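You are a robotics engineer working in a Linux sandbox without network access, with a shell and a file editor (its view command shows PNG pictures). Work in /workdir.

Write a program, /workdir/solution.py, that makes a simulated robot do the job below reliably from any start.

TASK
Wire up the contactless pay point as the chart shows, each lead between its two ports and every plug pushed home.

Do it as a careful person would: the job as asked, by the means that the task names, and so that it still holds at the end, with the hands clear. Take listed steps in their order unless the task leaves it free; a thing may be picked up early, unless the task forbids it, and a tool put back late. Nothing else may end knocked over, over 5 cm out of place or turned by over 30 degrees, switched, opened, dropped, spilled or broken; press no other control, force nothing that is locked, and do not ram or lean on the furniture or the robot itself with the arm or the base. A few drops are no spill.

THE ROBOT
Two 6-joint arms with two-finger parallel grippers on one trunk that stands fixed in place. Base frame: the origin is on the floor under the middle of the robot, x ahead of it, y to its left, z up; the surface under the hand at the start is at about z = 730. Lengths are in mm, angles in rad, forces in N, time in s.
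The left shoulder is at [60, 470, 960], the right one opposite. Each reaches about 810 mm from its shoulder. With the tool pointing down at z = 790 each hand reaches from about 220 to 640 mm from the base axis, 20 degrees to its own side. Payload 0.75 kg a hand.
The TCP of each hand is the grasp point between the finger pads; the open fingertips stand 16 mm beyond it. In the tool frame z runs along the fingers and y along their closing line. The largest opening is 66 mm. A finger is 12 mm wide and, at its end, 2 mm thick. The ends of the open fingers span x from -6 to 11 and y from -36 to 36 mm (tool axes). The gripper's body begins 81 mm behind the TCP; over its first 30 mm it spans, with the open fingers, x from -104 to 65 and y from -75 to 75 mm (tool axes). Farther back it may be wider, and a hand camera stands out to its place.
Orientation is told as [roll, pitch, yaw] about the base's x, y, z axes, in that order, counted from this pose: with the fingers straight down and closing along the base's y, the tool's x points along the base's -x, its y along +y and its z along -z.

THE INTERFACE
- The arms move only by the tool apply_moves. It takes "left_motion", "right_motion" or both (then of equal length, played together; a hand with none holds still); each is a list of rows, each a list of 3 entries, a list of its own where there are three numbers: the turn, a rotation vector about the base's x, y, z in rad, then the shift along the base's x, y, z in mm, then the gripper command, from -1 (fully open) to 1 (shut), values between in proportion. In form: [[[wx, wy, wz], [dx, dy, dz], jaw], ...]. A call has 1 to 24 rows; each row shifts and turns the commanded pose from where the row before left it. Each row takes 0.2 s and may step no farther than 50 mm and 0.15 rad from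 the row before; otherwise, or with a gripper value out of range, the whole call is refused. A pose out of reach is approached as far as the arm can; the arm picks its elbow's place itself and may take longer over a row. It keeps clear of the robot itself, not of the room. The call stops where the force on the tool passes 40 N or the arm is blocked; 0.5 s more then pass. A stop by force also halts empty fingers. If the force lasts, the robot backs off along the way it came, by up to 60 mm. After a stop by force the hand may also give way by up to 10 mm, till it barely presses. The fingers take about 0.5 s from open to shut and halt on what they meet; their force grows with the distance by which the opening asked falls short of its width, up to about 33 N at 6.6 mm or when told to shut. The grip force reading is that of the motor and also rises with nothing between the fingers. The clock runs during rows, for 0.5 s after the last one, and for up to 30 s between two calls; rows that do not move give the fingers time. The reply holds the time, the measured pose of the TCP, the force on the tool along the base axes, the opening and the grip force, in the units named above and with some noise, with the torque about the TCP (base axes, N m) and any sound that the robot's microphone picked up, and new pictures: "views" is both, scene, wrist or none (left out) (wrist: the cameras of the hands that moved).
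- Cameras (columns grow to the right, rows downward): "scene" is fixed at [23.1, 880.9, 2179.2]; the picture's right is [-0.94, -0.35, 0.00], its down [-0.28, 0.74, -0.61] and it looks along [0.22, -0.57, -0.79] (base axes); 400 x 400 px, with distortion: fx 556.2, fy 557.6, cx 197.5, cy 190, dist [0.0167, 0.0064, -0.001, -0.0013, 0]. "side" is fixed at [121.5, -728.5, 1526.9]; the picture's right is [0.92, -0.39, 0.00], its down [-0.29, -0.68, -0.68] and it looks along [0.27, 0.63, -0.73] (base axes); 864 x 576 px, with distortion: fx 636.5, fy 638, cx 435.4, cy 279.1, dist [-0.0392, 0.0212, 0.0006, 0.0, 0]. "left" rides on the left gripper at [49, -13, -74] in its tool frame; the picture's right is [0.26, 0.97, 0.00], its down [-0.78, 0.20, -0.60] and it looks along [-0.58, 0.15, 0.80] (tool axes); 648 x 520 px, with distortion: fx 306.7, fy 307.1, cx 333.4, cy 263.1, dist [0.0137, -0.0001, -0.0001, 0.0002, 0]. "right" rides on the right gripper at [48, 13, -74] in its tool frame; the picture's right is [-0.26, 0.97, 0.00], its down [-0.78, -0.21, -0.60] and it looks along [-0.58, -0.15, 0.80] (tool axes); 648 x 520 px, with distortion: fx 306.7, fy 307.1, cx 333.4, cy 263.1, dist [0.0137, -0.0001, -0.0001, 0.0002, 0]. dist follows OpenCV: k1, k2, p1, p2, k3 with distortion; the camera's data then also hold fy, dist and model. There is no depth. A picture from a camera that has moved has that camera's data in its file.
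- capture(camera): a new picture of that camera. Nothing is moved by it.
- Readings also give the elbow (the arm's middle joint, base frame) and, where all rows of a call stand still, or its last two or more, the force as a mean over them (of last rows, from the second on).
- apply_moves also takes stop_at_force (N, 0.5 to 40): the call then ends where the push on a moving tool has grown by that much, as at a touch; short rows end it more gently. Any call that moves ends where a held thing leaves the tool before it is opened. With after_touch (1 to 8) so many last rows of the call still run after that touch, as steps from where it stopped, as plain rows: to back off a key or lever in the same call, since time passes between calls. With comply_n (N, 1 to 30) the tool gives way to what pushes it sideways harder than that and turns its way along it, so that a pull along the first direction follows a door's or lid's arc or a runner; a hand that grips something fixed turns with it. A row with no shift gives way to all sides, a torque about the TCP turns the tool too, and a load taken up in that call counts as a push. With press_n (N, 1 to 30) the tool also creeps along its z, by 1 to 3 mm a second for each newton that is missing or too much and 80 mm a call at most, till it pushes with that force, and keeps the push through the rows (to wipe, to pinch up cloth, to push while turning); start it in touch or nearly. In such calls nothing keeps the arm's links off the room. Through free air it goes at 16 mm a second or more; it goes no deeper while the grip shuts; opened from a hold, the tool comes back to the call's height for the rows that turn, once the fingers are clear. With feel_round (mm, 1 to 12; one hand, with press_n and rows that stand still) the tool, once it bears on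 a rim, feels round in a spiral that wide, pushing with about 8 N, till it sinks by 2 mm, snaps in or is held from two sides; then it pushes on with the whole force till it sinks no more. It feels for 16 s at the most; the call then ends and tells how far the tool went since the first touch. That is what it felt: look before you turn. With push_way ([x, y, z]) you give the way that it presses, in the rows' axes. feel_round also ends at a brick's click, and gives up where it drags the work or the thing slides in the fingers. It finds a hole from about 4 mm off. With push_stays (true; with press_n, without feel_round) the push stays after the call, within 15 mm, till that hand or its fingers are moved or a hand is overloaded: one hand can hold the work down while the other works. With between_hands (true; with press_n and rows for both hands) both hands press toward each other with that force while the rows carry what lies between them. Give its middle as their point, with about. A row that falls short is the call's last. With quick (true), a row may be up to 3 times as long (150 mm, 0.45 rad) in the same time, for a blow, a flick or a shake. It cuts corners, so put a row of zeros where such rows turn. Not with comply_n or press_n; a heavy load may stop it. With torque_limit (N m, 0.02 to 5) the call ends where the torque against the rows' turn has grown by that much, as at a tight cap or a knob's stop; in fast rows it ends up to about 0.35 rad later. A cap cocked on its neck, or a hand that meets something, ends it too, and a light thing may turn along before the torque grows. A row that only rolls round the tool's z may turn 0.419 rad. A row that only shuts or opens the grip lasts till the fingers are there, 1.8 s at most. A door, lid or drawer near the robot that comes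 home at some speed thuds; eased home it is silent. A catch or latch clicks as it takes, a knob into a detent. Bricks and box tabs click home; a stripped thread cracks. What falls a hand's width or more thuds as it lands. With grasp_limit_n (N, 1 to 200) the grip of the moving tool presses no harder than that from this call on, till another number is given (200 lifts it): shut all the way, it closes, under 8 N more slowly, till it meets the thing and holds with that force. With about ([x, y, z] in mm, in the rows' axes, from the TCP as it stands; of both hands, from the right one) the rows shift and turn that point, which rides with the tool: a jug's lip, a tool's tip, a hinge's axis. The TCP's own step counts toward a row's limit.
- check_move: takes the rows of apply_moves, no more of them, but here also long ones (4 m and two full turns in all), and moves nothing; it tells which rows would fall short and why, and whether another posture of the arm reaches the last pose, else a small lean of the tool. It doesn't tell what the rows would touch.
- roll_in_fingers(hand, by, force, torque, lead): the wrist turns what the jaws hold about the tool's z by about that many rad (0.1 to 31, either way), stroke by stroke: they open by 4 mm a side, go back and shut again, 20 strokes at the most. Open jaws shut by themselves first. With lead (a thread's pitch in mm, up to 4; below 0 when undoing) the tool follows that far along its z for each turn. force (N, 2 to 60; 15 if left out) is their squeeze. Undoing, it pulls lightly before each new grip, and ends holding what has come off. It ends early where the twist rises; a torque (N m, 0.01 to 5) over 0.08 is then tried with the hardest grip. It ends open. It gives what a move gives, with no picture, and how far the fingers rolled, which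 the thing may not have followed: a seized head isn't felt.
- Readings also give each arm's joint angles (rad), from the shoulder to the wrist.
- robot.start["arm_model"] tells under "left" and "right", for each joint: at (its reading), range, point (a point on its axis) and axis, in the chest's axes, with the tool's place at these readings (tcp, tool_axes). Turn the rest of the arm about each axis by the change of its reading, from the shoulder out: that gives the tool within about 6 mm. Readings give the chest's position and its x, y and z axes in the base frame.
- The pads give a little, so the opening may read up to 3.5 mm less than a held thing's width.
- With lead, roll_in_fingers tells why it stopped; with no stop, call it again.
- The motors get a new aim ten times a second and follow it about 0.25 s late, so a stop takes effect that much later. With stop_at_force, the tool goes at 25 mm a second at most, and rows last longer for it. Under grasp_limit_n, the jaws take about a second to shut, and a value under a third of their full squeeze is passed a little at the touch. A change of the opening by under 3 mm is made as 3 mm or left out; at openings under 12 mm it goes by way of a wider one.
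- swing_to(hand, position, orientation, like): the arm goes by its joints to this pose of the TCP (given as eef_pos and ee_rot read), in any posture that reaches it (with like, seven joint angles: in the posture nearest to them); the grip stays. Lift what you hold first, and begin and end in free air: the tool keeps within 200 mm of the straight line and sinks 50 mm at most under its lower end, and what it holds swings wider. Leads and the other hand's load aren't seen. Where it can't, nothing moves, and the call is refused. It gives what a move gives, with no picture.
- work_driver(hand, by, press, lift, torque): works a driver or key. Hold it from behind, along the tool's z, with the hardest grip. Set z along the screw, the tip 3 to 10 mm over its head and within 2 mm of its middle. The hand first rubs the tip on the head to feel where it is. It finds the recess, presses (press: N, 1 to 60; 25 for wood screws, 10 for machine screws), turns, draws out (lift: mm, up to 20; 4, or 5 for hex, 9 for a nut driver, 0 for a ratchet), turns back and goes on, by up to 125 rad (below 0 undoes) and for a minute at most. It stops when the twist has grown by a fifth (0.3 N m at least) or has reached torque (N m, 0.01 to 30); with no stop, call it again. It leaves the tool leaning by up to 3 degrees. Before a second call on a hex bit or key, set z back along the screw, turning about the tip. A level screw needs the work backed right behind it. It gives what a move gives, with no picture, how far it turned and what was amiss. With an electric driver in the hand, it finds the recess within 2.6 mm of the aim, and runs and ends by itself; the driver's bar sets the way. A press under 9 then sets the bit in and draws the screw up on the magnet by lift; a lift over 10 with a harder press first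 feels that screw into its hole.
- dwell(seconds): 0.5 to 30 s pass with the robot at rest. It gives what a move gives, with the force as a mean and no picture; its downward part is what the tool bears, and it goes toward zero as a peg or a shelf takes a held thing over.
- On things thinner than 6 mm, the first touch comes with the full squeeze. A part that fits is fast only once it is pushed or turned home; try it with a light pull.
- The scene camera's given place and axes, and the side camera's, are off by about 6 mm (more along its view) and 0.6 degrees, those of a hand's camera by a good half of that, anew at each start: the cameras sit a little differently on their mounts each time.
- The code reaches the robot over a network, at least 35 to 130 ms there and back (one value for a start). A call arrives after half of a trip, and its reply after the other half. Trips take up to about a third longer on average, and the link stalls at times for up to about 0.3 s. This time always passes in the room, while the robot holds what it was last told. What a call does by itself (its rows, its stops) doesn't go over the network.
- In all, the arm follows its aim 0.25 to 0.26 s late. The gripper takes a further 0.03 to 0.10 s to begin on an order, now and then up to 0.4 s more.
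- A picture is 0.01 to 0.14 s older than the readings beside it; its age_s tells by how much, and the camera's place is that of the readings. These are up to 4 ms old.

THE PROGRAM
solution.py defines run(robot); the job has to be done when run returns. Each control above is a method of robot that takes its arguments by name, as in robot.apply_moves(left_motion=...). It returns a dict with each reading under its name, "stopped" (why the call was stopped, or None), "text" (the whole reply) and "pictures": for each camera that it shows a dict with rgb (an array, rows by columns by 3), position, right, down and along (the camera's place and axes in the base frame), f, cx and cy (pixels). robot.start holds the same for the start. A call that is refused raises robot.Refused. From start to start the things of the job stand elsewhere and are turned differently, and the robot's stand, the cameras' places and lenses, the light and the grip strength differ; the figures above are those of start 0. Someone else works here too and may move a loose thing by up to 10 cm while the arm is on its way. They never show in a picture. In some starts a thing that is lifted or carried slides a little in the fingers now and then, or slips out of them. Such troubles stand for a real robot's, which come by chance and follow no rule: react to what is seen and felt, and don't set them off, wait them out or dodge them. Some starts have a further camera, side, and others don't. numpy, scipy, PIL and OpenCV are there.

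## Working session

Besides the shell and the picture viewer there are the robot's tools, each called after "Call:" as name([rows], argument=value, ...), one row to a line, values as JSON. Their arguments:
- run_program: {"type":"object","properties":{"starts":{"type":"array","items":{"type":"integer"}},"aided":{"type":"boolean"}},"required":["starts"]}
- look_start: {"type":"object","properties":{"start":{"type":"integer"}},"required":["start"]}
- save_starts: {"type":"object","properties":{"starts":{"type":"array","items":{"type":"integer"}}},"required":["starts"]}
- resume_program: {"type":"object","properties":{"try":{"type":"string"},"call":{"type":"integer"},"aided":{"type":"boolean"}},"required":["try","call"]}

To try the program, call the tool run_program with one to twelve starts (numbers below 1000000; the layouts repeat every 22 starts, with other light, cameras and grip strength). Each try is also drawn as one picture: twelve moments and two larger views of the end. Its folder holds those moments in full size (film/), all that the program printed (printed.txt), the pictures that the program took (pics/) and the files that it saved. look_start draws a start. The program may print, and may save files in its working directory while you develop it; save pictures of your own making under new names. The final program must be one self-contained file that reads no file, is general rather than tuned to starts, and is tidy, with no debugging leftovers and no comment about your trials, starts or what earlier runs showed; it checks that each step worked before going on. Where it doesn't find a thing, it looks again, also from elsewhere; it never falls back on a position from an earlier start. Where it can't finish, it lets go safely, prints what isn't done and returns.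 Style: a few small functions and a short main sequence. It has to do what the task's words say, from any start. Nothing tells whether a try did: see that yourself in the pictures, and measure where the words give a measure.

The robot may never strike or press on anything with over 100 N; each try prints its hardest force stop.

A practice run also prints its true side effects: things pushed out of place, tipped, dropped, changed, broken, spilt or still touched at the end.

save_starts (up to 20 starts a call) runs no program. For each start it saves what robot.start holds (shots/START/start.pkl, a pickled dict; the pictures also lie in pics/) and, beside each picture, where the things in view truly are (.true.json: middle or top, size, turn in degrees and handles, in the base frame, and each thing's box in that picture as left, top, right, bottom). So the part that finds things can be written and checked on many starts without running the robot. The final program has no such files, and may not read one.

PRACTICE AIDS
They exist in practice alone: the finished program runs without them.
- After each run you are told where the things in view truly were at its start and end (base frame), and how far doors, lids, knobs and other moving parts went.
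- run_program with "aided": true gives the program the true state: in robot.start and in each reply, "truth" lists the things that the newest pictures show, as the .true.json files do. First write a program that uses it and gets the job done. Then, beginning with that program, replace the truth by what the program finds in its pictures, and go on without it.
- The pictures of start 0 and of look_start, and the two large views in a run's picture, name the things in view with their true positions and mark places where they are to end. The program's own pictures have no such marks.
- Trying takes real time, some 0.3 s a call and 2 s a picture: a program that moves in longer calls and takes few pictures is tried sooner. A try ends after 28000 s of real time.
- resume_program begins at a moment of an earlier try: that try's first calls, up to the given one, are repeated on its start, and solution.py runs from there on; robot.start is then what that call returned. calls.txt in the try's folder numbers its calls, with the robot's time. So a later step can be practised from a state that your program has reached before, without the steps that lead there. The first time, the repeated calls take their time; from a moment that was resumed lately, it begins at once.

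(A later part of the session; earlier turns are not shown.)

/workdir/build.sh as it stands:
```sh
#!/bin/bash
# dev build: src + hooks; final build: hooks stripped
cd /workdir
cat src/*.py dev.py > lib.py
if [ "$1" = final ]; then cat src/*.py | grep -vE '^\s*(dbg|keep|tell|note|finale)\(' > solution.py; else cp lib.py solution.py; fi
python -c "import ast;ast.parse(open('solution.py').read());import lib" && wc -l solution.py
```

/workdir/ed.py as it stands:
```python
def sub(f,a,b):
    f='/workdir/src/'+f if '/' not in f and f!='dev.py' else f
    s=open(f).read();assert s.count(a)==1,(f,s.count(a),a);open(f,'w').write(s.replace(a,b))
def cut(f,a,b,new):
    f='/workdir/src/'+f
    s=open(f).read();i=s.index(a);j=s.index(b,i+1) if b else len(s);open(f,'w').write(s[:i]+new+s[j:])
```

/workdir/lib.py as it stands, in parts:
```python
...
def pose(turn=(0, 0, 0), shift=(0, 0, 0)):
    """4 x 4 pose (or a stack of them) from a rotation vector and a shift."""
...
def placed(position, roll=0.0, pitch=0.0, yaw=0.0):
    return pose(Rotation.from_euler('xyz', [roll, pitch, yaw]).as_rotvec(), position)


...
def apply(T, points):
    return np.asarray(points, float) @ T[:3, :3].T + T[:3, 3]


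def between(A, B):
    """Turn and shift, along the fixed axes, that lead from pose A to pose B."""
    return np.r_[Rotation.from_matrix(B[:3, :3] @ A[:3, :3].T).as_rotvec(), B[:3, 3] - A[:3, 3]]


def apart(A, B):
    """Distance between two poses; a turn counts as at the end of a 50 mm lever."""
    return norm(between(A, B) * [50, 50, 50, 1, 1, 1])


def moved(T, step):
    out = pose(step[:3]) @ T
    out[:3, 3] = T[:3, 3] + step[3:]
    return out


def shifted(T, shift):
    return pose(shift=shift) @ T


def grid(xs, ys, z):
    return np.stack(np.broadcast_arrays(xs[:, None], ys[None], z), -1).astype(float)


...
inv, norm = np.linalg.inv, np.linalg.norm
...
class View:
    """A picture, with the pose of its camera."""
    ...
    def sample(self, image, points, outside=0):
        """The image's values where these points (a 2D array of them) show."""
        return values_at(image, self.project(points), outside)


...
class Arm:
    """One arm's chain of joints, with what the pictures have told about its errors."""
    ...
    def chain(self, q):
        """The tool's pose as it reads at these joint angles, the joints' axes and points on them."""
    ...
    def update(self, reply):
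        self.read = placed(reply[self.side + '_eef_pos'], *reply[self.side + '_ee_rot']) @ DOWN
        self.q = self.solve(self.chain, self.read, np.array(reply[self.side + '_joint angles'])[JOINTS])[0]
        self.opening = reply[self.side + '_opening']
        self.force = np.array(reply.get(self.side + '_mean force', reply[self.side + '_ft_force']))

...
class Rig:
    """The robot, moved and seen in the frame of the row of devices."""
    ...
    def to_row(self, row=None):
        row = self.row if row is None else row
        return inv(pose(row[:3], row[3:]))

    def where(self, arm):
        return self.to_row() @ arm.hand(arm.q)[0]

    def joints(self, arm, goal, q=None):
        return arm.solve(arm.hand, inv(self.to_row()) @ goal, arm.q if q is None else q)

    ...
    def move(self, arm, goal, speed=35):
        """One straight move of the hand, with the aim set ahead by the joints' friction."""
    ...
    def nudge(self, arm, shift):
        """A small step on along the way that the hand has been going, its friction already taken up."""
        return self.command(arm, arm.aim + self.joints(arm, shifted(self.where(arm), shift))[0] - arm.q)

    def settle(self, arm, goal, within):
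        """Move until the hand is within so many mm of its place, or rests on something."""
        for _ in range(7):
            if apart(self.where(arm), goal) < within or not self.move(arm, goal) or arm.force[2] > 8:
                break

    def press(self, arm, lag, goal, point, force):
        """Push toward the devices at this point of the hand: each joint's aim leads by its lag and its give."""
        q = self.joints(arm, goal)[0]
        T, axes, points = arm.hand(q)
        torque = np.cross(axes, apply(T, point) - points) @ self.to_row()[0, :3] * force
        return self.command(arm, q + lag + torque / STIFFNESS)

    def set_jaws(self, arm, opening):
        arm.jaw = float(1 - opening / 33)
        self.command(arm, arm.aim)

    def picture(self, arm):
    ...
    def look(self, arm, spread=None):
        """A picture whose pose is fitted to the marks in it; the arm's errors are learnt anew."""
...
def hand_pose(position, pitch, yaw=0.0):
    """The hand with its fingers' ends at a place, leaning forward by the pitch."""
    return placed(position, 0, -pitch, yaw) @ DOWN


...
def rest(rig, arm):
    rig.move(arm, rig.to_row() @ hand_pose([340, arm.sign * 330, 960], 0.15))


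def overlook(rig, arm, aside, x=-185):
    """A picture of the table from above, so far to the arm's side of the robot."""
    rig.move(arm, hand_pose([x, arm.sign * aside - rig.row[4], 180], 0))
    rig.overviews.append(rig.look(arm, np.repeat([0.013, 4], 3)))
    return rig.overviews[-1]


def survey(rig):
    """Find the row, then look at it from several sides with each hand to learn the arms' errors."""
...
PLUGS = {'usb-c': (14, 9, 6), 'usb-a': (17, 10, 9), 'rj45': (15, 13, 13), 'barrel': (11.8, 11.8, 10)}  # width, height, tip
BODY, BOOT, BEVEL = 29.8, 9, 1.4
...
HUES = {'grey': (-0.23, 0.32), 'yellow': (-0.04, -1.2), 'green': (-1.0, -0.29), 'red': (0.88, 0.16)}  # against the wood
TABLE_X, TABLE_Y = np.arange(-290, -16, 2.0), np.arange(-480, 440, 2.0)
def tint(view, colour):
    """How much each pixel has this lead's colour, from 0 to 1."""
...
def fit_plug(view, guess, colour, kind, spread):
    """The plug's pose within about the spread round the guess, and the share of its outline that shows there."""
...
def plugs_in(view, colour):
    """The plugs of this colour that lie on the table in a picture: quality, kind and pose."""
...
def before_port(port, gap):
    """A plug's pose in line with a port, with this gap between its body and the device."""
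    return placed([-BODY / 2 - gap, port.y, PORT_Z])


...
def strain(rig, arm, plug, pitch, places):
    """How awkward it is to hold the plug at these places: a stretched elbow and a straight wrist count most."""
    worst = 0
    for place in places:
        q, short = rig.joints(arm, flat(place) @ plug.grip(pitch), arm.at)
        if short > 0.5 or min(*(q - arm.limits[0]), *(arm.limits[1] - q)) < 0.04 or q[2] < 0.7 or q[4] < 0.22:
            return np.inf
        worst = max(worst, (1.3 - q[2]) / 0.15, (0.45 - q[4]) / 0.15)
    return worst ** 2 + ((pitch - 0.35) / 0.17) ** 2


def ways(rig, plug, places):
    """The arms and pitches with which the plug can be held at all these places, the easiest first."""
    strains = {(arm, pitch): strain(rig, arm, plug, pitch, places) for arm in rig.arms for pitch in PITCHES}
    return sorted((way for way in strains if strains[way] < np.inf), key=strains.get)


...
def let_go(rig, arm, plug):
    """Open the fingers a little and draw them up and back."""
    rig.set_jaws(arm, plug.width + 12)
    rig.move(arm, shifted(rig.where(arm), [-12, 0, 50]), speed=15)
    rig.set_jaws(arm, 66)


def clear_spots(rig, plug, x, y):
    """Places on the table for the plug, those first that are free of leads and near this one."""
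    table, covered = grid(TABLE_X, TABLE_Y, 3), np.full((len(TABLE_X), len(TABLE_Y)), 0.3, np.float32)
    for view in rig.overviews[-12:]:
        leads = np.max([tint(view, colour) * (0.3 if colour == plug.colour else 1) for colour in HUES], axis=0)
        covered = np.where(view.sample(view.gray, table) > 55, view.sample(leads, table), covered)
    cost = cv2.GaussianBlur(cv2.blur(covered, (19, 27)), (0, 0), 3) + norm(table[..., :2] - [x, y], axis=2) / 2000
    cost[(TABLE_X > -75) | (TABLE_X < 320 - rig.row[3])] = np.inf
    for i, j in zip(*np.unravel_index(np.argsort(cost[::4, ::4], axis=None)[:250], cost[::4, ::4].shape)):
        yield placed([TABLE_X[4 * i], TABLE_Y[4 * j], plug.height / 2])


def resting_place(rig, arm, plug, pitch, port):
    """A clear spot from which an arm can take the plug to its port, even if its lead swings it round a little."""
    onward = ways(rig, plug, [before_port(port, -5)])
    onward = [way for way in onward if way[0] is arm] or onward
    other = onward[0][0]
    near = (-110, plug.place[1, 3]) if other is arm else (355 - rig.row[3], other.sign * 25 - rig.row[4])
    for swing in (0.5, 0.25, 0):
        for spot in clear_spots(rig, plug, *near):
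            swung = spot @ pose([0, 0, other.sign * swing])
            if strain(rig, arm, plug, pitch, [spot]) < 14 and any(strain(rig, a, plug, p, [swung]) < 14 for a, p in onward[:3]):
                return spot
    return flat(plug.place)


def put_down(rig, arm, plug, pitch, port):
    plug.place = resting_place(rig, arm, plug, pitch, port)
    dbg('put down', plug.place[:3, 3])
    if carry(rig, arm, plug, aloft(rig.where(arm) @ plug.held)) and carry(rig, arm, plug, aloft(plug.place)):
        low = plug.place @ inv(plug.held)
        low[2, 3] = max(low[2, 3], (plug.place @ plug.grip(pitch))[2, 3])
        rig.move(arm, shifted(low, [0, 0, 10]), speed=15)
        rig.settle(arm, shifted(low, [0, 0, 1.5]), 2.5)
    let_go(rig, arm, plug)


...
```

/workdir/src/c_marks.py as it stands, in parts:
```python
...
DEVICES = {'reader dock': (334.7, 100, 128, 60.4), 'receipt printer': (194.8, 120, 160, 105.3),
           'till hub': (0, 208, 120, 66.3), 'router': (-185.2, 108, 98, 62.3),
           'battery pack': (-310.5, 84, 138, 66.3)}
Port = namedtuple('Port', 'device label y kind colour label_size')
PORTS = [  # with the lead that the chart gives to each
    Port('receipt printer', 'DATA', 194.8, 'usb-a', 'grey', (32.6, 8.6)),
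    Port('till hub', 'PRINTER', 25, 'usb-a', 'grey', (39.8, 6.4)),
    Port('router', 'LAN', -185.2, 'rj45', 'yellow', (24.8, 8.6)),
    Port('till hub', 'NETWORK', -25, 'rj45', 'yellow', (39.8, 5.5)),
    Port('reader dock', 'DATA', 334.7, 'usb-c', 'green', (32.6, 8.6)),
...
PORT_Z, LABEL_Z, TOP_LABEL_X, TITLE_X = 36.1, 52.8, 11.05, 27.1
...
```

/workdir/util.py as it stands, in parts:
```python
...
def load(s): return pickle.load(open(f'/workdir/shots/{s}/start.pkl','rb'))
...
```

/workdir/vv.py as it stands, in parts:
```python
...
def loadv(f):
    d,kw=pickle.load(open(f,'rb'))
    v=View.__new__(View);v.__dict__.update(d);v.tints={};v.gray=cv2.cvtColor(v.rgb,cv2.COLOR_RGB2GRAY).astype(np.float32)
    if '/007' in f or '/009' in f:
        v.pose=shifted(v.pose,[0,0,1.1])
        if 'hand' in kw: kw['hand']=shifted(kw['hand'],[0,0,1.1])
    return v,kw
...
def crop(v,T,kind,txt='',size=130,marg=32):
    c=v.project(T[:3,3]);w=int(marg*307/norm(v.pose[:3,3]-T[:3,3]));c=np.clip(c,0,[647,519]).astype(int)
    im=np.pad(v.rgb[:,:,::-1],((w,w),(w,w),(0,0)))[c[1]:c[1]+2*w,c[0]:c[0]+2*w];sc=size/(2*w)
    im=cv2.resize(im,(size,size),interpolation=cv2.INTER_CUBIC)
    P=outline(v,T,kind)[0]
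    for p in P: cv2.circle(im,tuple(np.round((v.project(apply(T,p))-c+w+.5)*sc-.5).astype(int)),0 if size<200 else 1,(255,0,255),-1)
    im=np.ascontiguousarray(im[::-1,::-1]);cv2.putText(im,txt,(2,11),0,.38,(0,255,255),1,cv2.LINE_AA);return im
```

```bash
cd /workdir; df -h . | tail -1; cat > src/g_handle.py <<'E'
# ---------------------------------------------------------------- taking plugs and putting them down

PITCHES = [0.13, 0.2, 0.26, 0.33, 0.4, 0.47, 0.54, 0.6, 0.66]  # by which the hand may lean forward
CARRY_Z, CARRY_X = 60, -85
STEADY = np.array([0.015, 0.02, 0.015, 0.8, 1.0, 0.6])  # a plug's place in the fingers just after the grip
SLID = np.array([0.015, 0.15, 0.02, 4, 0.7, 4])
SWEEPS = [[], [(-50, 0), (40, 0)], [(0, -25), (0, 35)], [(0, 25), (0, -35)]]  # of the shut fingers over a plug, in turn


class Plug:
    """The plug for a port, its pose, and how it is to be held."""

    def __init__(self, port, place):
        self.port, self.place = port, place
        self.width, self.height, self.tip = PLUGS[port.kind]
        self.arm = self.pitch = self.held = None  # held: its pose in the hand

    def fit(self, view, guess, spread):
        return fit_plug(view, guess, self.port.colour, self.port.kind, spread)

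    def grip(self, pitch=None):
        """The hand's pose on the plug: its lower corners just above the table, and clear of the device's top edge."""
        pitch = pitch or self.pitch
        along = min(4, 6.5 - (0.35 - pitch) * (DEVICES[self.port.device][3] - PORT_Z))
        return hand_pose([along, 0, 0.8 + 6 * np.sin(pitch) - self.height / 2], pitch)

    def nose(self):
        return apply(self.held, [BODY / 2 + self.tip, 0, 0])

    def in_fingers(self):
        return -2.6 < self.arm.opening - self.width < 0.4


def flat(place):
    return placed(place[:3, 3], yaw=np.arctan2(place[1, 0], place[0, 0]))


def aloft(place):
    return placed([min(place[0, 3], CARRY_X), place[1, 3], CARRY_Z], yaw=np.arctan2(place[1, 0], place[0, 0]))


def before_port(port, gap):
    """A plug's pose in line with a port, with this gap between its body and the device."""
    return placed([-BODY / 2 - gap, port.y, PORT_Z])


def strain(rig, arm, plug, pitch, places):
    """How awkward it is to hold the plug at these places: a stretched elbow and a straight wrist count most."""
    worst = 0
    for place in places:
        q, short = rig.joints(arm, flat(place) @ plug.grip(pitch), arm.at)
        if short > 0.5 or min(*(q - arm.limits[0]), *(arm.limits[1] - q)) < 0.04 or q[2] < 0.7 or q[4] < 0.22:
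            return np.inf
        worst = max(worst, (1.3 - q[2]) / 0.15, (0.45 - q[4]) / 0.15)
    return worst ** 2 + ((pitch - 0.35) / 0.17) ** 2


def ways(rig, plug, places):
    """The arms and pitches with which the plug can be held at all these places, the easiest first."""
    strains = {(arm, pitch): strain(rig, arm, plug, pitch, places) for arm in rig.arms for pitch in PITCHES}
    return sorted((way for way in strains if strains[way] < np.inf), key=strains.get)


def grasp(rig, plug, sweep, higher):
    """Come down shut, so that other leads stay outside, open round the plug and close on it."""
    arm = plug.arm
    over = shifted(flat(plug.place), [0, 0, plug.height + 1])
    rig.set_jaws(arm, 0)
    for n, (x, y) in enumerate(sweep):
        hand = over @ pose(shift=[x, y, 0]) @ plug.grip()
        hand[0, 3] = min(hand[0, 3], -25)
        if n == 0:
            rig.move(arm, shifted(hand, [0, 0, 45]))
        rig.move(arm, hand, speed=12)
    rig.move(arm, shifted(over @ plug.grip(), [0, 0, 5]), speed=15)
    rig.settle(arm, over @ plug.grip(), 2)
    rig.set_jaws(arm, plug.width + 14)
    view = rig.look(arm)
    plug.place, quality = plug.fit(view, plug.place, np.array([0.02, 0.05, 0.05, 3, 3, 1.2]))
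    keep(view, 'near', plug, plug.place, quality)
    if quality < 0.4:
        return False
    grip = flat(plug.place) @ plug.grip()
    rig.move(arm, shifted(grip, [0, 0, higher + 6]), speed=10)
    rig.settle(arm, shifted(grip, [0, 0, higher]), 1.4)
    dbg('down', between(grip, rig.where(arm)) * DEG, arm.force)
    rig.set_jaws(arm, 0)
    along, _, up = (plug.grip() @ inv(rig.where(arm)) @ plug.place)[:3, 3]
    plug.held = inv(plug.grip()) @ pose(shift=[along, 0, up])
    dbg('grip', plug.port.colour, plug.port.kind, quality, along, up, arm.opening, plug.width)
    tell(rig, plug, 'gripped', True)
    return plug.in_fingers()


def carry(rig, plug, place, speed=35):
    """Move the held plug to a pose. False if it has left the fingers or is held back."""
    rig.move(plug.arm, place @ inv(plug.held), speed)
    dbg('!short', apart(rig.where(plug.arm) @ plug.held, place)) if apart(rig.where(plug.arm) @ plug.held, place) > 9 else 0
    return plug.in_fingers() and apart(rig.where(plug.arm) @ plug.held, place) < 15


def watch(rig, plug, renew):
    """Look at the held plug, and follow it if it has slid in the fingers. Gives the picture, or None if it isn't there."""
    view = rig.look(plug.arm)
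    hand = view.pose @ plug.arm.to_hand
    (same, quality), slid = (plug.fit(view, hand @ plug.held, spread) for spread in (STEADY, SLID))
    dbg('watch', quality, slid[1], between(hand @ plug.held, same) * DEG, between(hand @ plug.held, slid[0]) * DEG, len(view.points))
    keep(view, 'watch', plug, hand @ plug.held, max(quality, slid[1]))
    if slid[1] > quality + 0.12 or apart(same, hand @ plug.held) > 3:
        dbg('!slid', quality, slid[1])
        plug.held, quality = inv(hand) @ slid[0], slid[1]
    elif renew:
        plug.held = inv(hand) @ same
    tell(rig, plug, 'watched')
    return view if quality > 0.3 else None


def covered(view, plug):
    """Whether another lead lies on the held plug."""
    top = grid(np.linspace(-15, 13, 29), np.linspace(-0.5, 0.5, 15) * (plug.width + 1), plug.height / 2)
    top = apply(view.pose @ plug.arm.to_hand @ plug.held, top)
    share = max((view.sample(tint(view, colour), top) > 0.5).mean() for colour in HUES if colour != plug.port.colour)
    dbg('!covered', share) if share > 0.02 else 0
    return share > 0.06


def let_go(rig, plug):
    """Open the fingers a little and draw them up and back."""
    rig.set_jaws(plug.arm, plug.width + 12)
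    rig.move(plug.arm, shifted(rig.where(plug.arm), [-12, 0, 50]), speed=15)
    rig.set_jaws(plug.arm, 66)


def put_down(rig, plug, spot):
    """Lay the plug on the table, if it is still held, and let go."""
    dbg('put down', spot[:3, 3]) if plug.in_fingers() else dbg('LOST')
    for place in (rig.where(plug.arm) @ plug.held, spot):
        if plug.in_fingers():
            carry(rig, plug, aloft(place))
    if plug.in_fingers():
        plug.place, low = spot, flat(spot) @ plug.grip()
        low[2, 3] = max(low[2, 3], (spot @ inv(plug.held))[2, 3])
        rig.move(plug.arm, shifted(low, [0, 0, 10]), speed=15)
        rig.settle(plug.arm, shifted(low, [0, 0, 1.5]), 2.5)
    let_go(rig, plug)


def clear_spots(rig, plug, x, y):
    """Places on the table for the plug, those first that are free of leads and near this one."""
    table, taken = grid(TABLE_X, TABLE_Y, 3), np.full((len(TABLE_X), len(TABLE_Y)), 0.3, np.float32)
    for view in rig.overviews[-12:]:
        leads = np.max([tint(view, colour) * (0.3 if colour == plug.port.colour else 1) for colour in HUES], axis=0)
        taken = np.where(view.sample(view.gray, table) > 55, view.sample(leads, table), taken)
    cost = cv2.GaussianBlur(cv2.blur(taken, (19, 27)), (0, 0), 3) + norm(table[..., :2] - [x, y], axis=2) / 2000
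    cost[(TABLE_X > -75) | (TABLE_X < 320 - rig.row[3])] = np.inf
    for i, j in zip(*np.unravel_index(np.argsort(cost[::4, ::4], axis=None)[:250], cost[::4, ::4].shape)):
        yield placed([TABLE_X[4 * i], TABLE_Y[4 * j], plug.height / 2])


def resting_place(rig, plug):
    """A clear spot from which an arm can take the plug to its port, even if its lead swings it round a little."""
    onward = ways(rig, plug, [before_port(plug.port, -5)])
    onward = [way for way in onward if way[0] is plug.arm] or onward
    other = onward[0][0]
    near = (-110, plug.place[1, 3]) if other is plug.arm else (355 - rig.row[3], other.sign * 25 - rig.row[4])
    for swing in (0.5, 0.25, 0):
        for spot in clear_spots(rig, plug, *near):
            swung = spot @ pose([0, 0, other.sign * swing])
            if (strain(rig, plug.arm, plug, plug.pitch, [spot]) < 14
                    and any(strain(rig, arm, plug, pitch, [swung]) < 14 for arm, pitch in onward[:3])):
                return spot
    return placed([min(plug.place[0, 3], CARRY_X), plug.place[1, 3], plug.height / 2])


E
cat > src/h_insert.py <<'E'
# ---------------------------------------------------------------- plugging in

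OFFSETS = [(0, 0), (0, 0), (0, 1.6), (0, -1.6), (1.8, 0), (-1.8, 0), (0, 3.2), (0, -3.2)]  # sideways and up, in turn


def push_in(rig, plug, line):
    """Lead the tip in along this line and press ever harder while it goes on. Gives whether it snapped, and how deep."""
    def tip():
        return apply(rig.where(arm), plug.nose())

    arm, snaps, hand = plug.arm, rig.snaps, line @ inv(plug.held)
    for depth in (-16, -12, -9, -6, -3.5, -1.2, 2.2):
        lag = arm.aim - arm.q
        rig.nudge(arm, ([depth, *line[1:3, 3]] - tip()) * [1, 0.5, 0.5])
        note(rig, plug, depth)
    depths = [tip()[0]] * 2
    for force in range(4, 36, 4):
        stalled = force > 12 + 4 * max(depths[-1] - 1, 0) and depths[-1] - depths[-3] < 0.5
        if rig.snaps > snaps or rig.reply['stopped'] or stalled or depths[-1] > plug.tip + 4:
            break
        rig.press(arm, lag, shifted(hand, tip() - apply(hand, plug.nose())), plug.nose(), force)
        note(rig, plug, f'F{force}')
        depths.append(tip()[0])
    if not rig.reply['stopped']:
        rig.press(arm, lag - arm.slack, rig.where(arm), plug.nose(), 0)
        arm.slack = np.zeros(6)
    note(rig, plug, 'relax')
    return rig.snaps > snaps, depths[-1]


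def plug_in(rig, plug):
    """Carry the lifted plug to its port and push it home. False if it has to be taken anew."""
    arm, port, jams = plug.arm, plug.port, 0
    if not all(carry(rig, plug, place) for place in (aloft(before_port(port, 0)), before_port(port, plug.tip + 40))):
        return False
    watch(rig, plug, False)
    for n, offset in enumerate(OFFSETS):
        line = shifted(before_port(port, plug.tip + 20), [0, *offset])
        if jams == 3 or not carry(rig, plug, line) or not watch(rig, plug, False):
            break
        home, depth = push_in(rig, plug, line)
        dbg('OUTCOME', port.colour, port.device, offset, 'home' if home else 'jammed' if depth > 3 else 'missed', depth)
        if home:
            return True
        jams += depth > 3
        if depth < 3 and n == 0:  # the touch tells how far the plug is from the camera
            ray = (rig.where(arm) @ inv(arm.to_hand) - rig.where(arm) @ plug.held)[:3, 3]
            plug.held = plug.held @ pose(shift=ray / ray[0] * np.clip(0.5 - depth, -2.5, 2.5) * 0.8)
        tell(rig, plug, 'stuck', True)
        rig.move(arm, shifted(rig.where(arm), [-depth - 32, 0, 0]), speed=8)
    return False


def plug_at(rig, port):
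    """The plug that shows in this port, or None."""
    plug = Plug(port, before_port(port, 1))
    arm, pitch = ways(rig, plug, [plug.place])[0]
    make_way(rig, arm)
    for x, aside, z in ((-65, 0, 75), (-55, 12, 90)):
        rig.move(arm, hand_pose([x, port.y + arm.sign * aside, z], pitch))
        view = rig.look(arm)
        place, quality = plug.fit(view, plug.place, np.array([0.02, 0.02, 0.02, 4, 0.5, 0.4]))
        keep(view, 'seated', plug, place, quality)
        dbg('seated', port.colour, port.device, quality, between(before_port(port, 0), place) * DEG)
        if quality > 0.4:
            return Plug(port, place)
    return None


def is_home(plug):
    return plug is not None and plug.place[0, 3] > -BODY / 2 - 2.8


# ---------------------------------------------------------------- the job

def loose_plug(views, port, least=0.55):
    """The plug for this port that lies on the table in these pictures; of two, the one on the port's side."""
    found = sorted((f for view in views for f in plugs_in(view, port.colour) if f[0] > least), key=lambda f: -f[0])
    ends = []
    for _, kind, place in found:
        if all(norm((place - other)[:2, 3]) > 25 for _, other in ends):
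            ends.append((kind, place))
    side = port.y - np.mean([p.y for p in PORTS if p.colour == port.colour])
    places = [place for kind, place in ends[:2] if kind == port.kind]
    return Plug(port, max(places, key=lambda place: side * place[1, 3])) if places else None


def search(rig, port, y, tries):
    """Look over the table for the port's plug, nearest to this y first."""
    stations = sorted(((arm, aside) for arm in rig.arms for aside in (50, 190, 330)),
                      key=lambda s: abs(s[0].sign * s[1] - rig.row[4] - y))
    for arm, aside in stations:
        make_way(rig, arm)
        if plug := loose_plug([overlook(rig, arm, aside, -185 + 35 * (tries % 2))], port, 0.55 if tries < 2 else 0.4):
            return plug
    return None


def make_way(rig, arm):
    for other in rig.arms:
        if other is not arm and rig.where(other)[2, 3] < 200:
            rest(rig, other)


def approach(rig, plug):
    """Choose a hand and bring it above and behind the plug, following it if it has moved. False if it doesn't show."""
    for _ in range(3):
        direct = ways(rig, plug, [before_port(plug.port, -5), plug.place])
        choice = direct or ways(rig, plug, [plug.place])
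        dbg('=====', plug.port.colour, plug.port.device, brief(plug), choice and (choice[0][0].side, choice[0][1]), '' if direct else 'relay')
        if not choice:
            return False
        plug.arm, plug.pitch = choice[0]
        make_way(rig, plug.arm)
        if not direct:
            overlook(rig, plug.arm, 50)
        rig.move(plug.arm, shifted(flat(plug.place) @ pose(shift=[-35, 0, 0]) @ plug.grip(), [0, 0, 65]))
        rig.overviews.append(rig.look(plug.arm))
        seen = loose_plug(rig.overviews[-1:], plug.port, 0.4)
        keep(rig.overviews[-1], 'hover', plug, (seen or plug).place, seen is not None)
        if seen is None:
            dbg('!unseen')
            return False
        expected, plug.place = plug.place, seen.place
        if apart(expected, plug.place) < 15:
            return True
    return False


def deliver(rig, plug, fussy):
    """Lift the gripped plug and plug it in, or else lay it where it can be taken anew. Tells which it was."""
    view = carry(rig, plug, aloft(plug.place)) and watch(rig, plug, True)
    if view and fussy and covered(view, plug):
        put_down(rig, plug, plug.place)
        return 'covered'
    if view and strain(rig, plug.arm, plug, plug.pitch, [before_port(plug.port, -5)]) < np.inf and plug_in(rig, plug):
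        let_go(rig, plug)
        return 'in'
    held = plug.in_fingers()
    put_down(rig, plug, resting_place(rig, plug) if held else plug.place)
    return 'laid' if held else 'lost'


def reseat(rig, plug):
    """Take a plug that sits only part way in its port, draw it out and push it in again."""
    dbg('===== reseat')
    plug.arm, plug.pitch = ways(rig, plug, [before_port(plug.port, -5)])[0]
    if grasp(rig, plug, [], 0) and carry(rig, plug, before_port(plug.port, plug.tip + 30), speed=8):
        deliver(rig, plug, False)
    else:
        let_go(rig, plug)


def connect(rig, port):
    """Get this port's plug pushed home, with several tries."""
    note(rig, None, port)
    plug, y, troubles = loose_plug(rig.overviews[:10], port), port.y, 0
    for tries in range(10):
        plug = plug or search(rig, port, y, tries)
        if plug is None or not approach(rig, plug):
            y, plug = plug.place[1, 3] if plug else y, None
            continue
        if grasp(rig, plug, SWEEPS[troubles % 4], 3.5 * (troubles % 2) * (plug.held is not None and troubles > 1)):
            outcome = deliver(rig, plug, troubles < 4)
        else:
            outcome = 'missed'
            let_go(rig, plug)
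        troubles += outcome in ('missed', 'covered')
        if outcome in ('in', 'lost'):
            y, plug = rig.where(plug.arm)[1, 3], None
            if plug_at(rig, port):
                return


def run(robot):
    rig, faults = Rig(robot), dict.fromkeys(PORTS)
    note(rig, None, None)
    try:
        survey(rig)
        dbg('row', rig.row)
        for _ in range(3):
            for port, plug in faults.items():
                reseat(rig, plug) if plug else connect(rig, port)
            dbg('===== check')
            faults = {port: plug for port in PORTS if not is_home(plug := plug_at(rig, port))}
            if not faults:
                break
    except (Stuck, robot.Refused) as trouble:
        print('stopped:', trouble)
    for port in faults:
        print(f'not done: the {port.colour} lead is not home in {port.device} {port.label}')
    for arm in rig.arms:
        rig.set_jaws(arm, 66)
        rest(rig, arm)
    finale(rig)


E
python - <<'E'
from ed import *
cut('c_marks.py','PORTS = [','TITLES','''PORTS = [  # with the lead that the chart gives to each, in the order of work
    Port('reader dock', 'DATA', 334.7, 'usb-c', 'green', (32.6, 8.6)),
    Port('battery pack', 'OUT', -310.5, 'barrel', 'red', (25.8, 8.8)),
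    Port('receipt printer', 'DATA', 194.8, 'usb-a', 'grey', (32.6, 8.6)),
    Port('till hub', 'PRINTER', 25, 'usb-a', 'grey', (39.8, 6.4)),
    Port('till hub', 'READER', 75, 'usb-a', 'green', (39.8, 6.6)),
    Port('router', 'LAN', -185.2, 'rj45', 'yellow', (24.8, 8.6)),
    Port('till hub', 'NETWORK', -25, 'rj45', 'yellow', (39.8, 5.5)),
    Port('till hub', 'POWER', -75, 'barrel', 'red', (39.8, 7.4))]
''')
E
cat > dev.py <<'E'
import pickle as _pk, time as _time, traceback as _tb, os as _os
DEG=np.array([57.3,57.3,57.3,1,1,1])
_LOG=open('dev.txt','w',buffering=1) if __name__!='lib' else None
def _f(x):
    if isinstance(x,np.ndarray): return '['+' '.join(f'{v:.1f}' for v in x.ravel())+']'
    if isinstance(x,(float,np.floating)): return f'{x:.2f}'
    return x
def dbg(*a):
    if _LOG: print(*map(_f,a),file=_LOG)
_n=[0]
def keep(view,tag,plug,place,q):
    if not _LOG: return
    _n[0]+=1
    if tag in('hover','seated'): dbg(f'  v{_n[0]:03d}',tag)
    _pk.dump((dict(view.__dict__,gray=None,tints=None),dict(place=place,kind=plug.port.kind,colour=plug.port.colour,q=q)),open(f'v{_n[0]:03d}_{tag}.pkl','wb'))
def tell(rig,plug,tag,snap=False):
    arm=plug.arm
    if snap:
        v=rig.picture(arm);keep(v,tag,plug,v.pose@arm.to_hand@plug.held,0)
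    T=inv(rig.to_row())@rig.where(arm)@plug.held;c=apply(T,[(plug.tip-10)/2,0,0])
    ts=[t for t in rig.reply.get('truth',[]) if t['name']==plug.port.colour+' plug']
    if ts:
        t=min(ts,key=lambda t:norm(t['centre']-c))
        dbg(f'  v{_n[0]:03d}',tag,'truth-est',t['centre']-c,'tilt',t['tilt'],'est pitch',float(-np.degrees(np.arcsin((inv(plug.grip())@inv(plug.held)@inv(plug.grip())@plug.grip())[2,0]*0+T[2,0]))),'op',arm.opening)
    else: dbg(f'  v{_n[0]:03d}',tag)
def brief(p): return (round(p.place[0,3]),round(p.place[1,3]),round(np.degrees(np.arctan2(p.place[1,0],p.place[0,0]))))
class _Count:
    def __init__(s,r): s.r,s.n,s.start,s.Refused=r,0,r.start,r.Refused
    def __getattr__(s,k):
        def f(**kw):
            s.n+=1;return getattr(s.r,k)(**kw)
        return f
def _slim(v,img):
    w=View.__new__(View);w.__dict__.update(v.__dict__,gray=None,tints={},rgb=v.rgb if img else None);return w
def note(rig,plug,tag):
    if plug is None:
        if tag is None: rig.robot=_Count(rig.robot);return
        arms=[dict(a.__dict__,views=[_slim(v,0).__dict__ for v in a.views]) for a in rig.arms]
        ov=rig.overviews[:10]+rig.overviews[10:][-12:]
        i=PORTS.index(tag);dbg('##### port',i,'call',rig.robot.n,'clock',rig.reply['clock'])
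        _pk.dump(dict(arms=arms,row=rig.row,ov=[_slim(v,1).__dict__ for v in ov],n=rig.robot.n),open(f'state{i}_{rig.robot.n}.pkl','wb'));return
    arm=plug.arm;T=rig.where(arm)
    dbg('   ',tag,apply(T,plug.nose())-[0,plug.port.y,PORT_Z],between(np.eye(4),T@plug.held)[:3]*57.3,arm.force,round(norm(between(arm.chain(arm.q)[0],arm.chain(arm.aim)[0])[3:])),[l for l in rig.reply['text'].split('\n') if l.startswith('heard')] or '',(rig.reply['stopped'] or '')[:70])
def finale(rig):
    dbg('END',rig.reply['clock'],_time.process_time())
def _view(d):
    v=View.__new__(View);v.__dict__.update(d)
    if v.rgb is not None: v.gray=cv2.cvtColor(v.rgb,cv2.COLOR_RGB2GRAY).astype(np.float32)
    return v
def restore(robot,f):
    s=_pk.load(open(f,'rb'));rig=Rig.__new__(Rig);rig.robot=_Count(robot);rig.robot.n=s['n'];rig.reply=robot.start;rig.snaps=0;rig.row=s['row'];rig.arms=[]
    rig.overviews=[_view(d) for d in s['ov']]
    for d in s['arms']:
        a=Arm.__new__(Arm);a.__dict__.update(d,views=[_view(v) for v in d['views']]);rig.arms.append(a)
    return rig
E
cat > summ.py <<'E'
import sys,glob,re
for d in sorted(glob.glob(f'runs/{sys.argv[1]}*'),key=lambda d:int(d.split('start')[-1])):
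    try: L=open(d+'/dev.txt').read().split('\n')
    except: continue
    brief=len(sys.argv)>2
    print('##',d[5:],L[0][17:],L[-2][:30],open(d+'/printed.txt').read()[:300].replace('\n',' ') if glob.glob(d+'/printed.txt') else '');o='';cur=None
    def flush():
        if o and not(brief and o.count('|')==1 and o.count('>')==1 and ' home' in o and '!' not in o and 'put' not in o): print(o)
    for i,l in enumerate(L):
        if l.startswith('##### port'): flush();t=l.split();o=f'p{t[2]}@{t[4]}'
        elif l.startswith('===== check'): flush();o='check'
        elif l.startswith('====='):
            o+=' '+re.sub(r"[',\[\]()]|till |receipt |reader | pack|eft|ight|green|grey|yellow|red|hub|dock|battery|printer|router",'',l[6:]).strip().replace(' ',',')
        elif l.startswith('  v') and 'hover' in l: o+=':'+l.split()[0][1:]
        elif l.startswith('grip'): t=l.split();o+=f' |q{t[3]} up{float(t[5]):.1f}'+(f' OP{t[6]}' if not -2.6<float(t[6])-float(t[7])<.4 else '')
        elif l.startswith('    -1.2'): pre=re.search(r'\[\S+ (.*?)\]',l)[1]
        elif l.startswith('OUTCOME'):
            F=[x for x in L[max(i-12,0):i-1] if x.startswith('    ')][-1];t=l.split()
            o+=f' >{t[-2][:4]} {F.split()[0]}'+re.search(r'\[.*?\]',F)[0]+('STOP' if 'stopped' in F else '')
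        elif l.startswith('seated'): o+=' S'+re.search(r'(\d\.\d\d) \[',l)[1]+'/'+l.split()[-3]
        elif l.startswith(('moved','put','LOST','SLID','!')): o+=' '+re.sub(r"[',]",'',l)
    flush()
E
./build.sh; cat > t33.py <<'E'
from vv import *
from types import SimpleNamespace as NS
rows=[]
for f in sorted(glob.glob('runs/01[1-3]*/v*watch.pkl')):
    v,kw=loadv(f);w,h,_=PLUGS[kw['kind']]
    top=apply(kw['place'],grid(np.linspace(-15, 13, 29), np.linspace(-0.5, 0.5, 15) * (w + 1), h / 2))
    s,c=max(((v.sample(tint(v,c),top)>.5).mean(),c) for c in HUES if c!=kw['colour'])
    rows.append((s,c,f))
rows.sort(reverse=True);print(np.histogram([r[0] for r in rows],[0,.005,.01,.02,.04,.06,.1,.2,1])[0])
seen=collections.Counter() if 0 else {};ims=[]
for s,c,f in rows:
    k=(f.split('/')[1],c,loadv(f)[1]['colour'],round(np.log(s+1e-3)*1.5))
    if k in seen or s<.004: continue
    seen[k]=1;v,kw=loadv(f);ims.append(crop(v,kw['place'],kw['kind'],f'{c} {s:.3f}',140,30))
montage(ims[:40],10)
E
python t33.py
```

```text
/dev/vda        252G  3.8G   78G   5% /
1152 solution.py
[274  14   8   3   5   1  22  12]
```

View /workdir/tmp/m1.png

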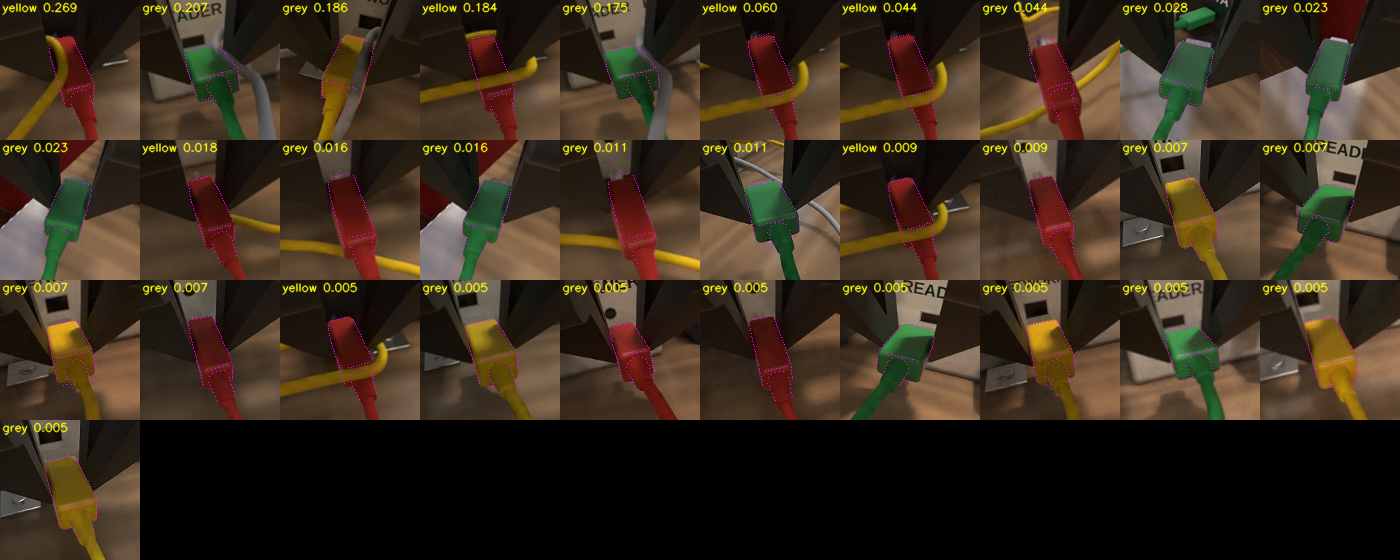

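```bash
cd /workdir; python - <<'E'
from ed import *
cut('g_handle.py','    top = grid(np.linspace(-15','    top = apply','''    top = grid(np.linspace(-27, 11, 39), np.linspace(-0.5, 0.5, 15) * (plug.width + 1), plug.height / 2)
    top[:12, :, 1:] *= 0.4  # the boot is thinner
''')
sub('h_insert.py','SWEEPS[troubles % 4], 3.5 * (troubles % 2) * (plug.held is not None and troubles > 1)','*MANNERS[troubles % len(MANNERS)]')
sub('g_handle.py','SWEEPS = [[], [(-50, 0), (40, 0)], [(0, -25), (0, 35)], [(0, 25), (0, -35)]]  # of the shut fingers over a plug, in turn','''# Ways to take a plug, tried in turn: a sweep of the shut fingers over it, and how much higher than usual they grip.
MANNERS = [([], 0), ([(-50, 0), (40, 0)], 0), ([(0, -25), (0, 35)], 3.5), ([(0, 25), (0, -35)], 0), ([], 3.5)]''')
E
./build.sh
```

```text
1154 solution.py
```

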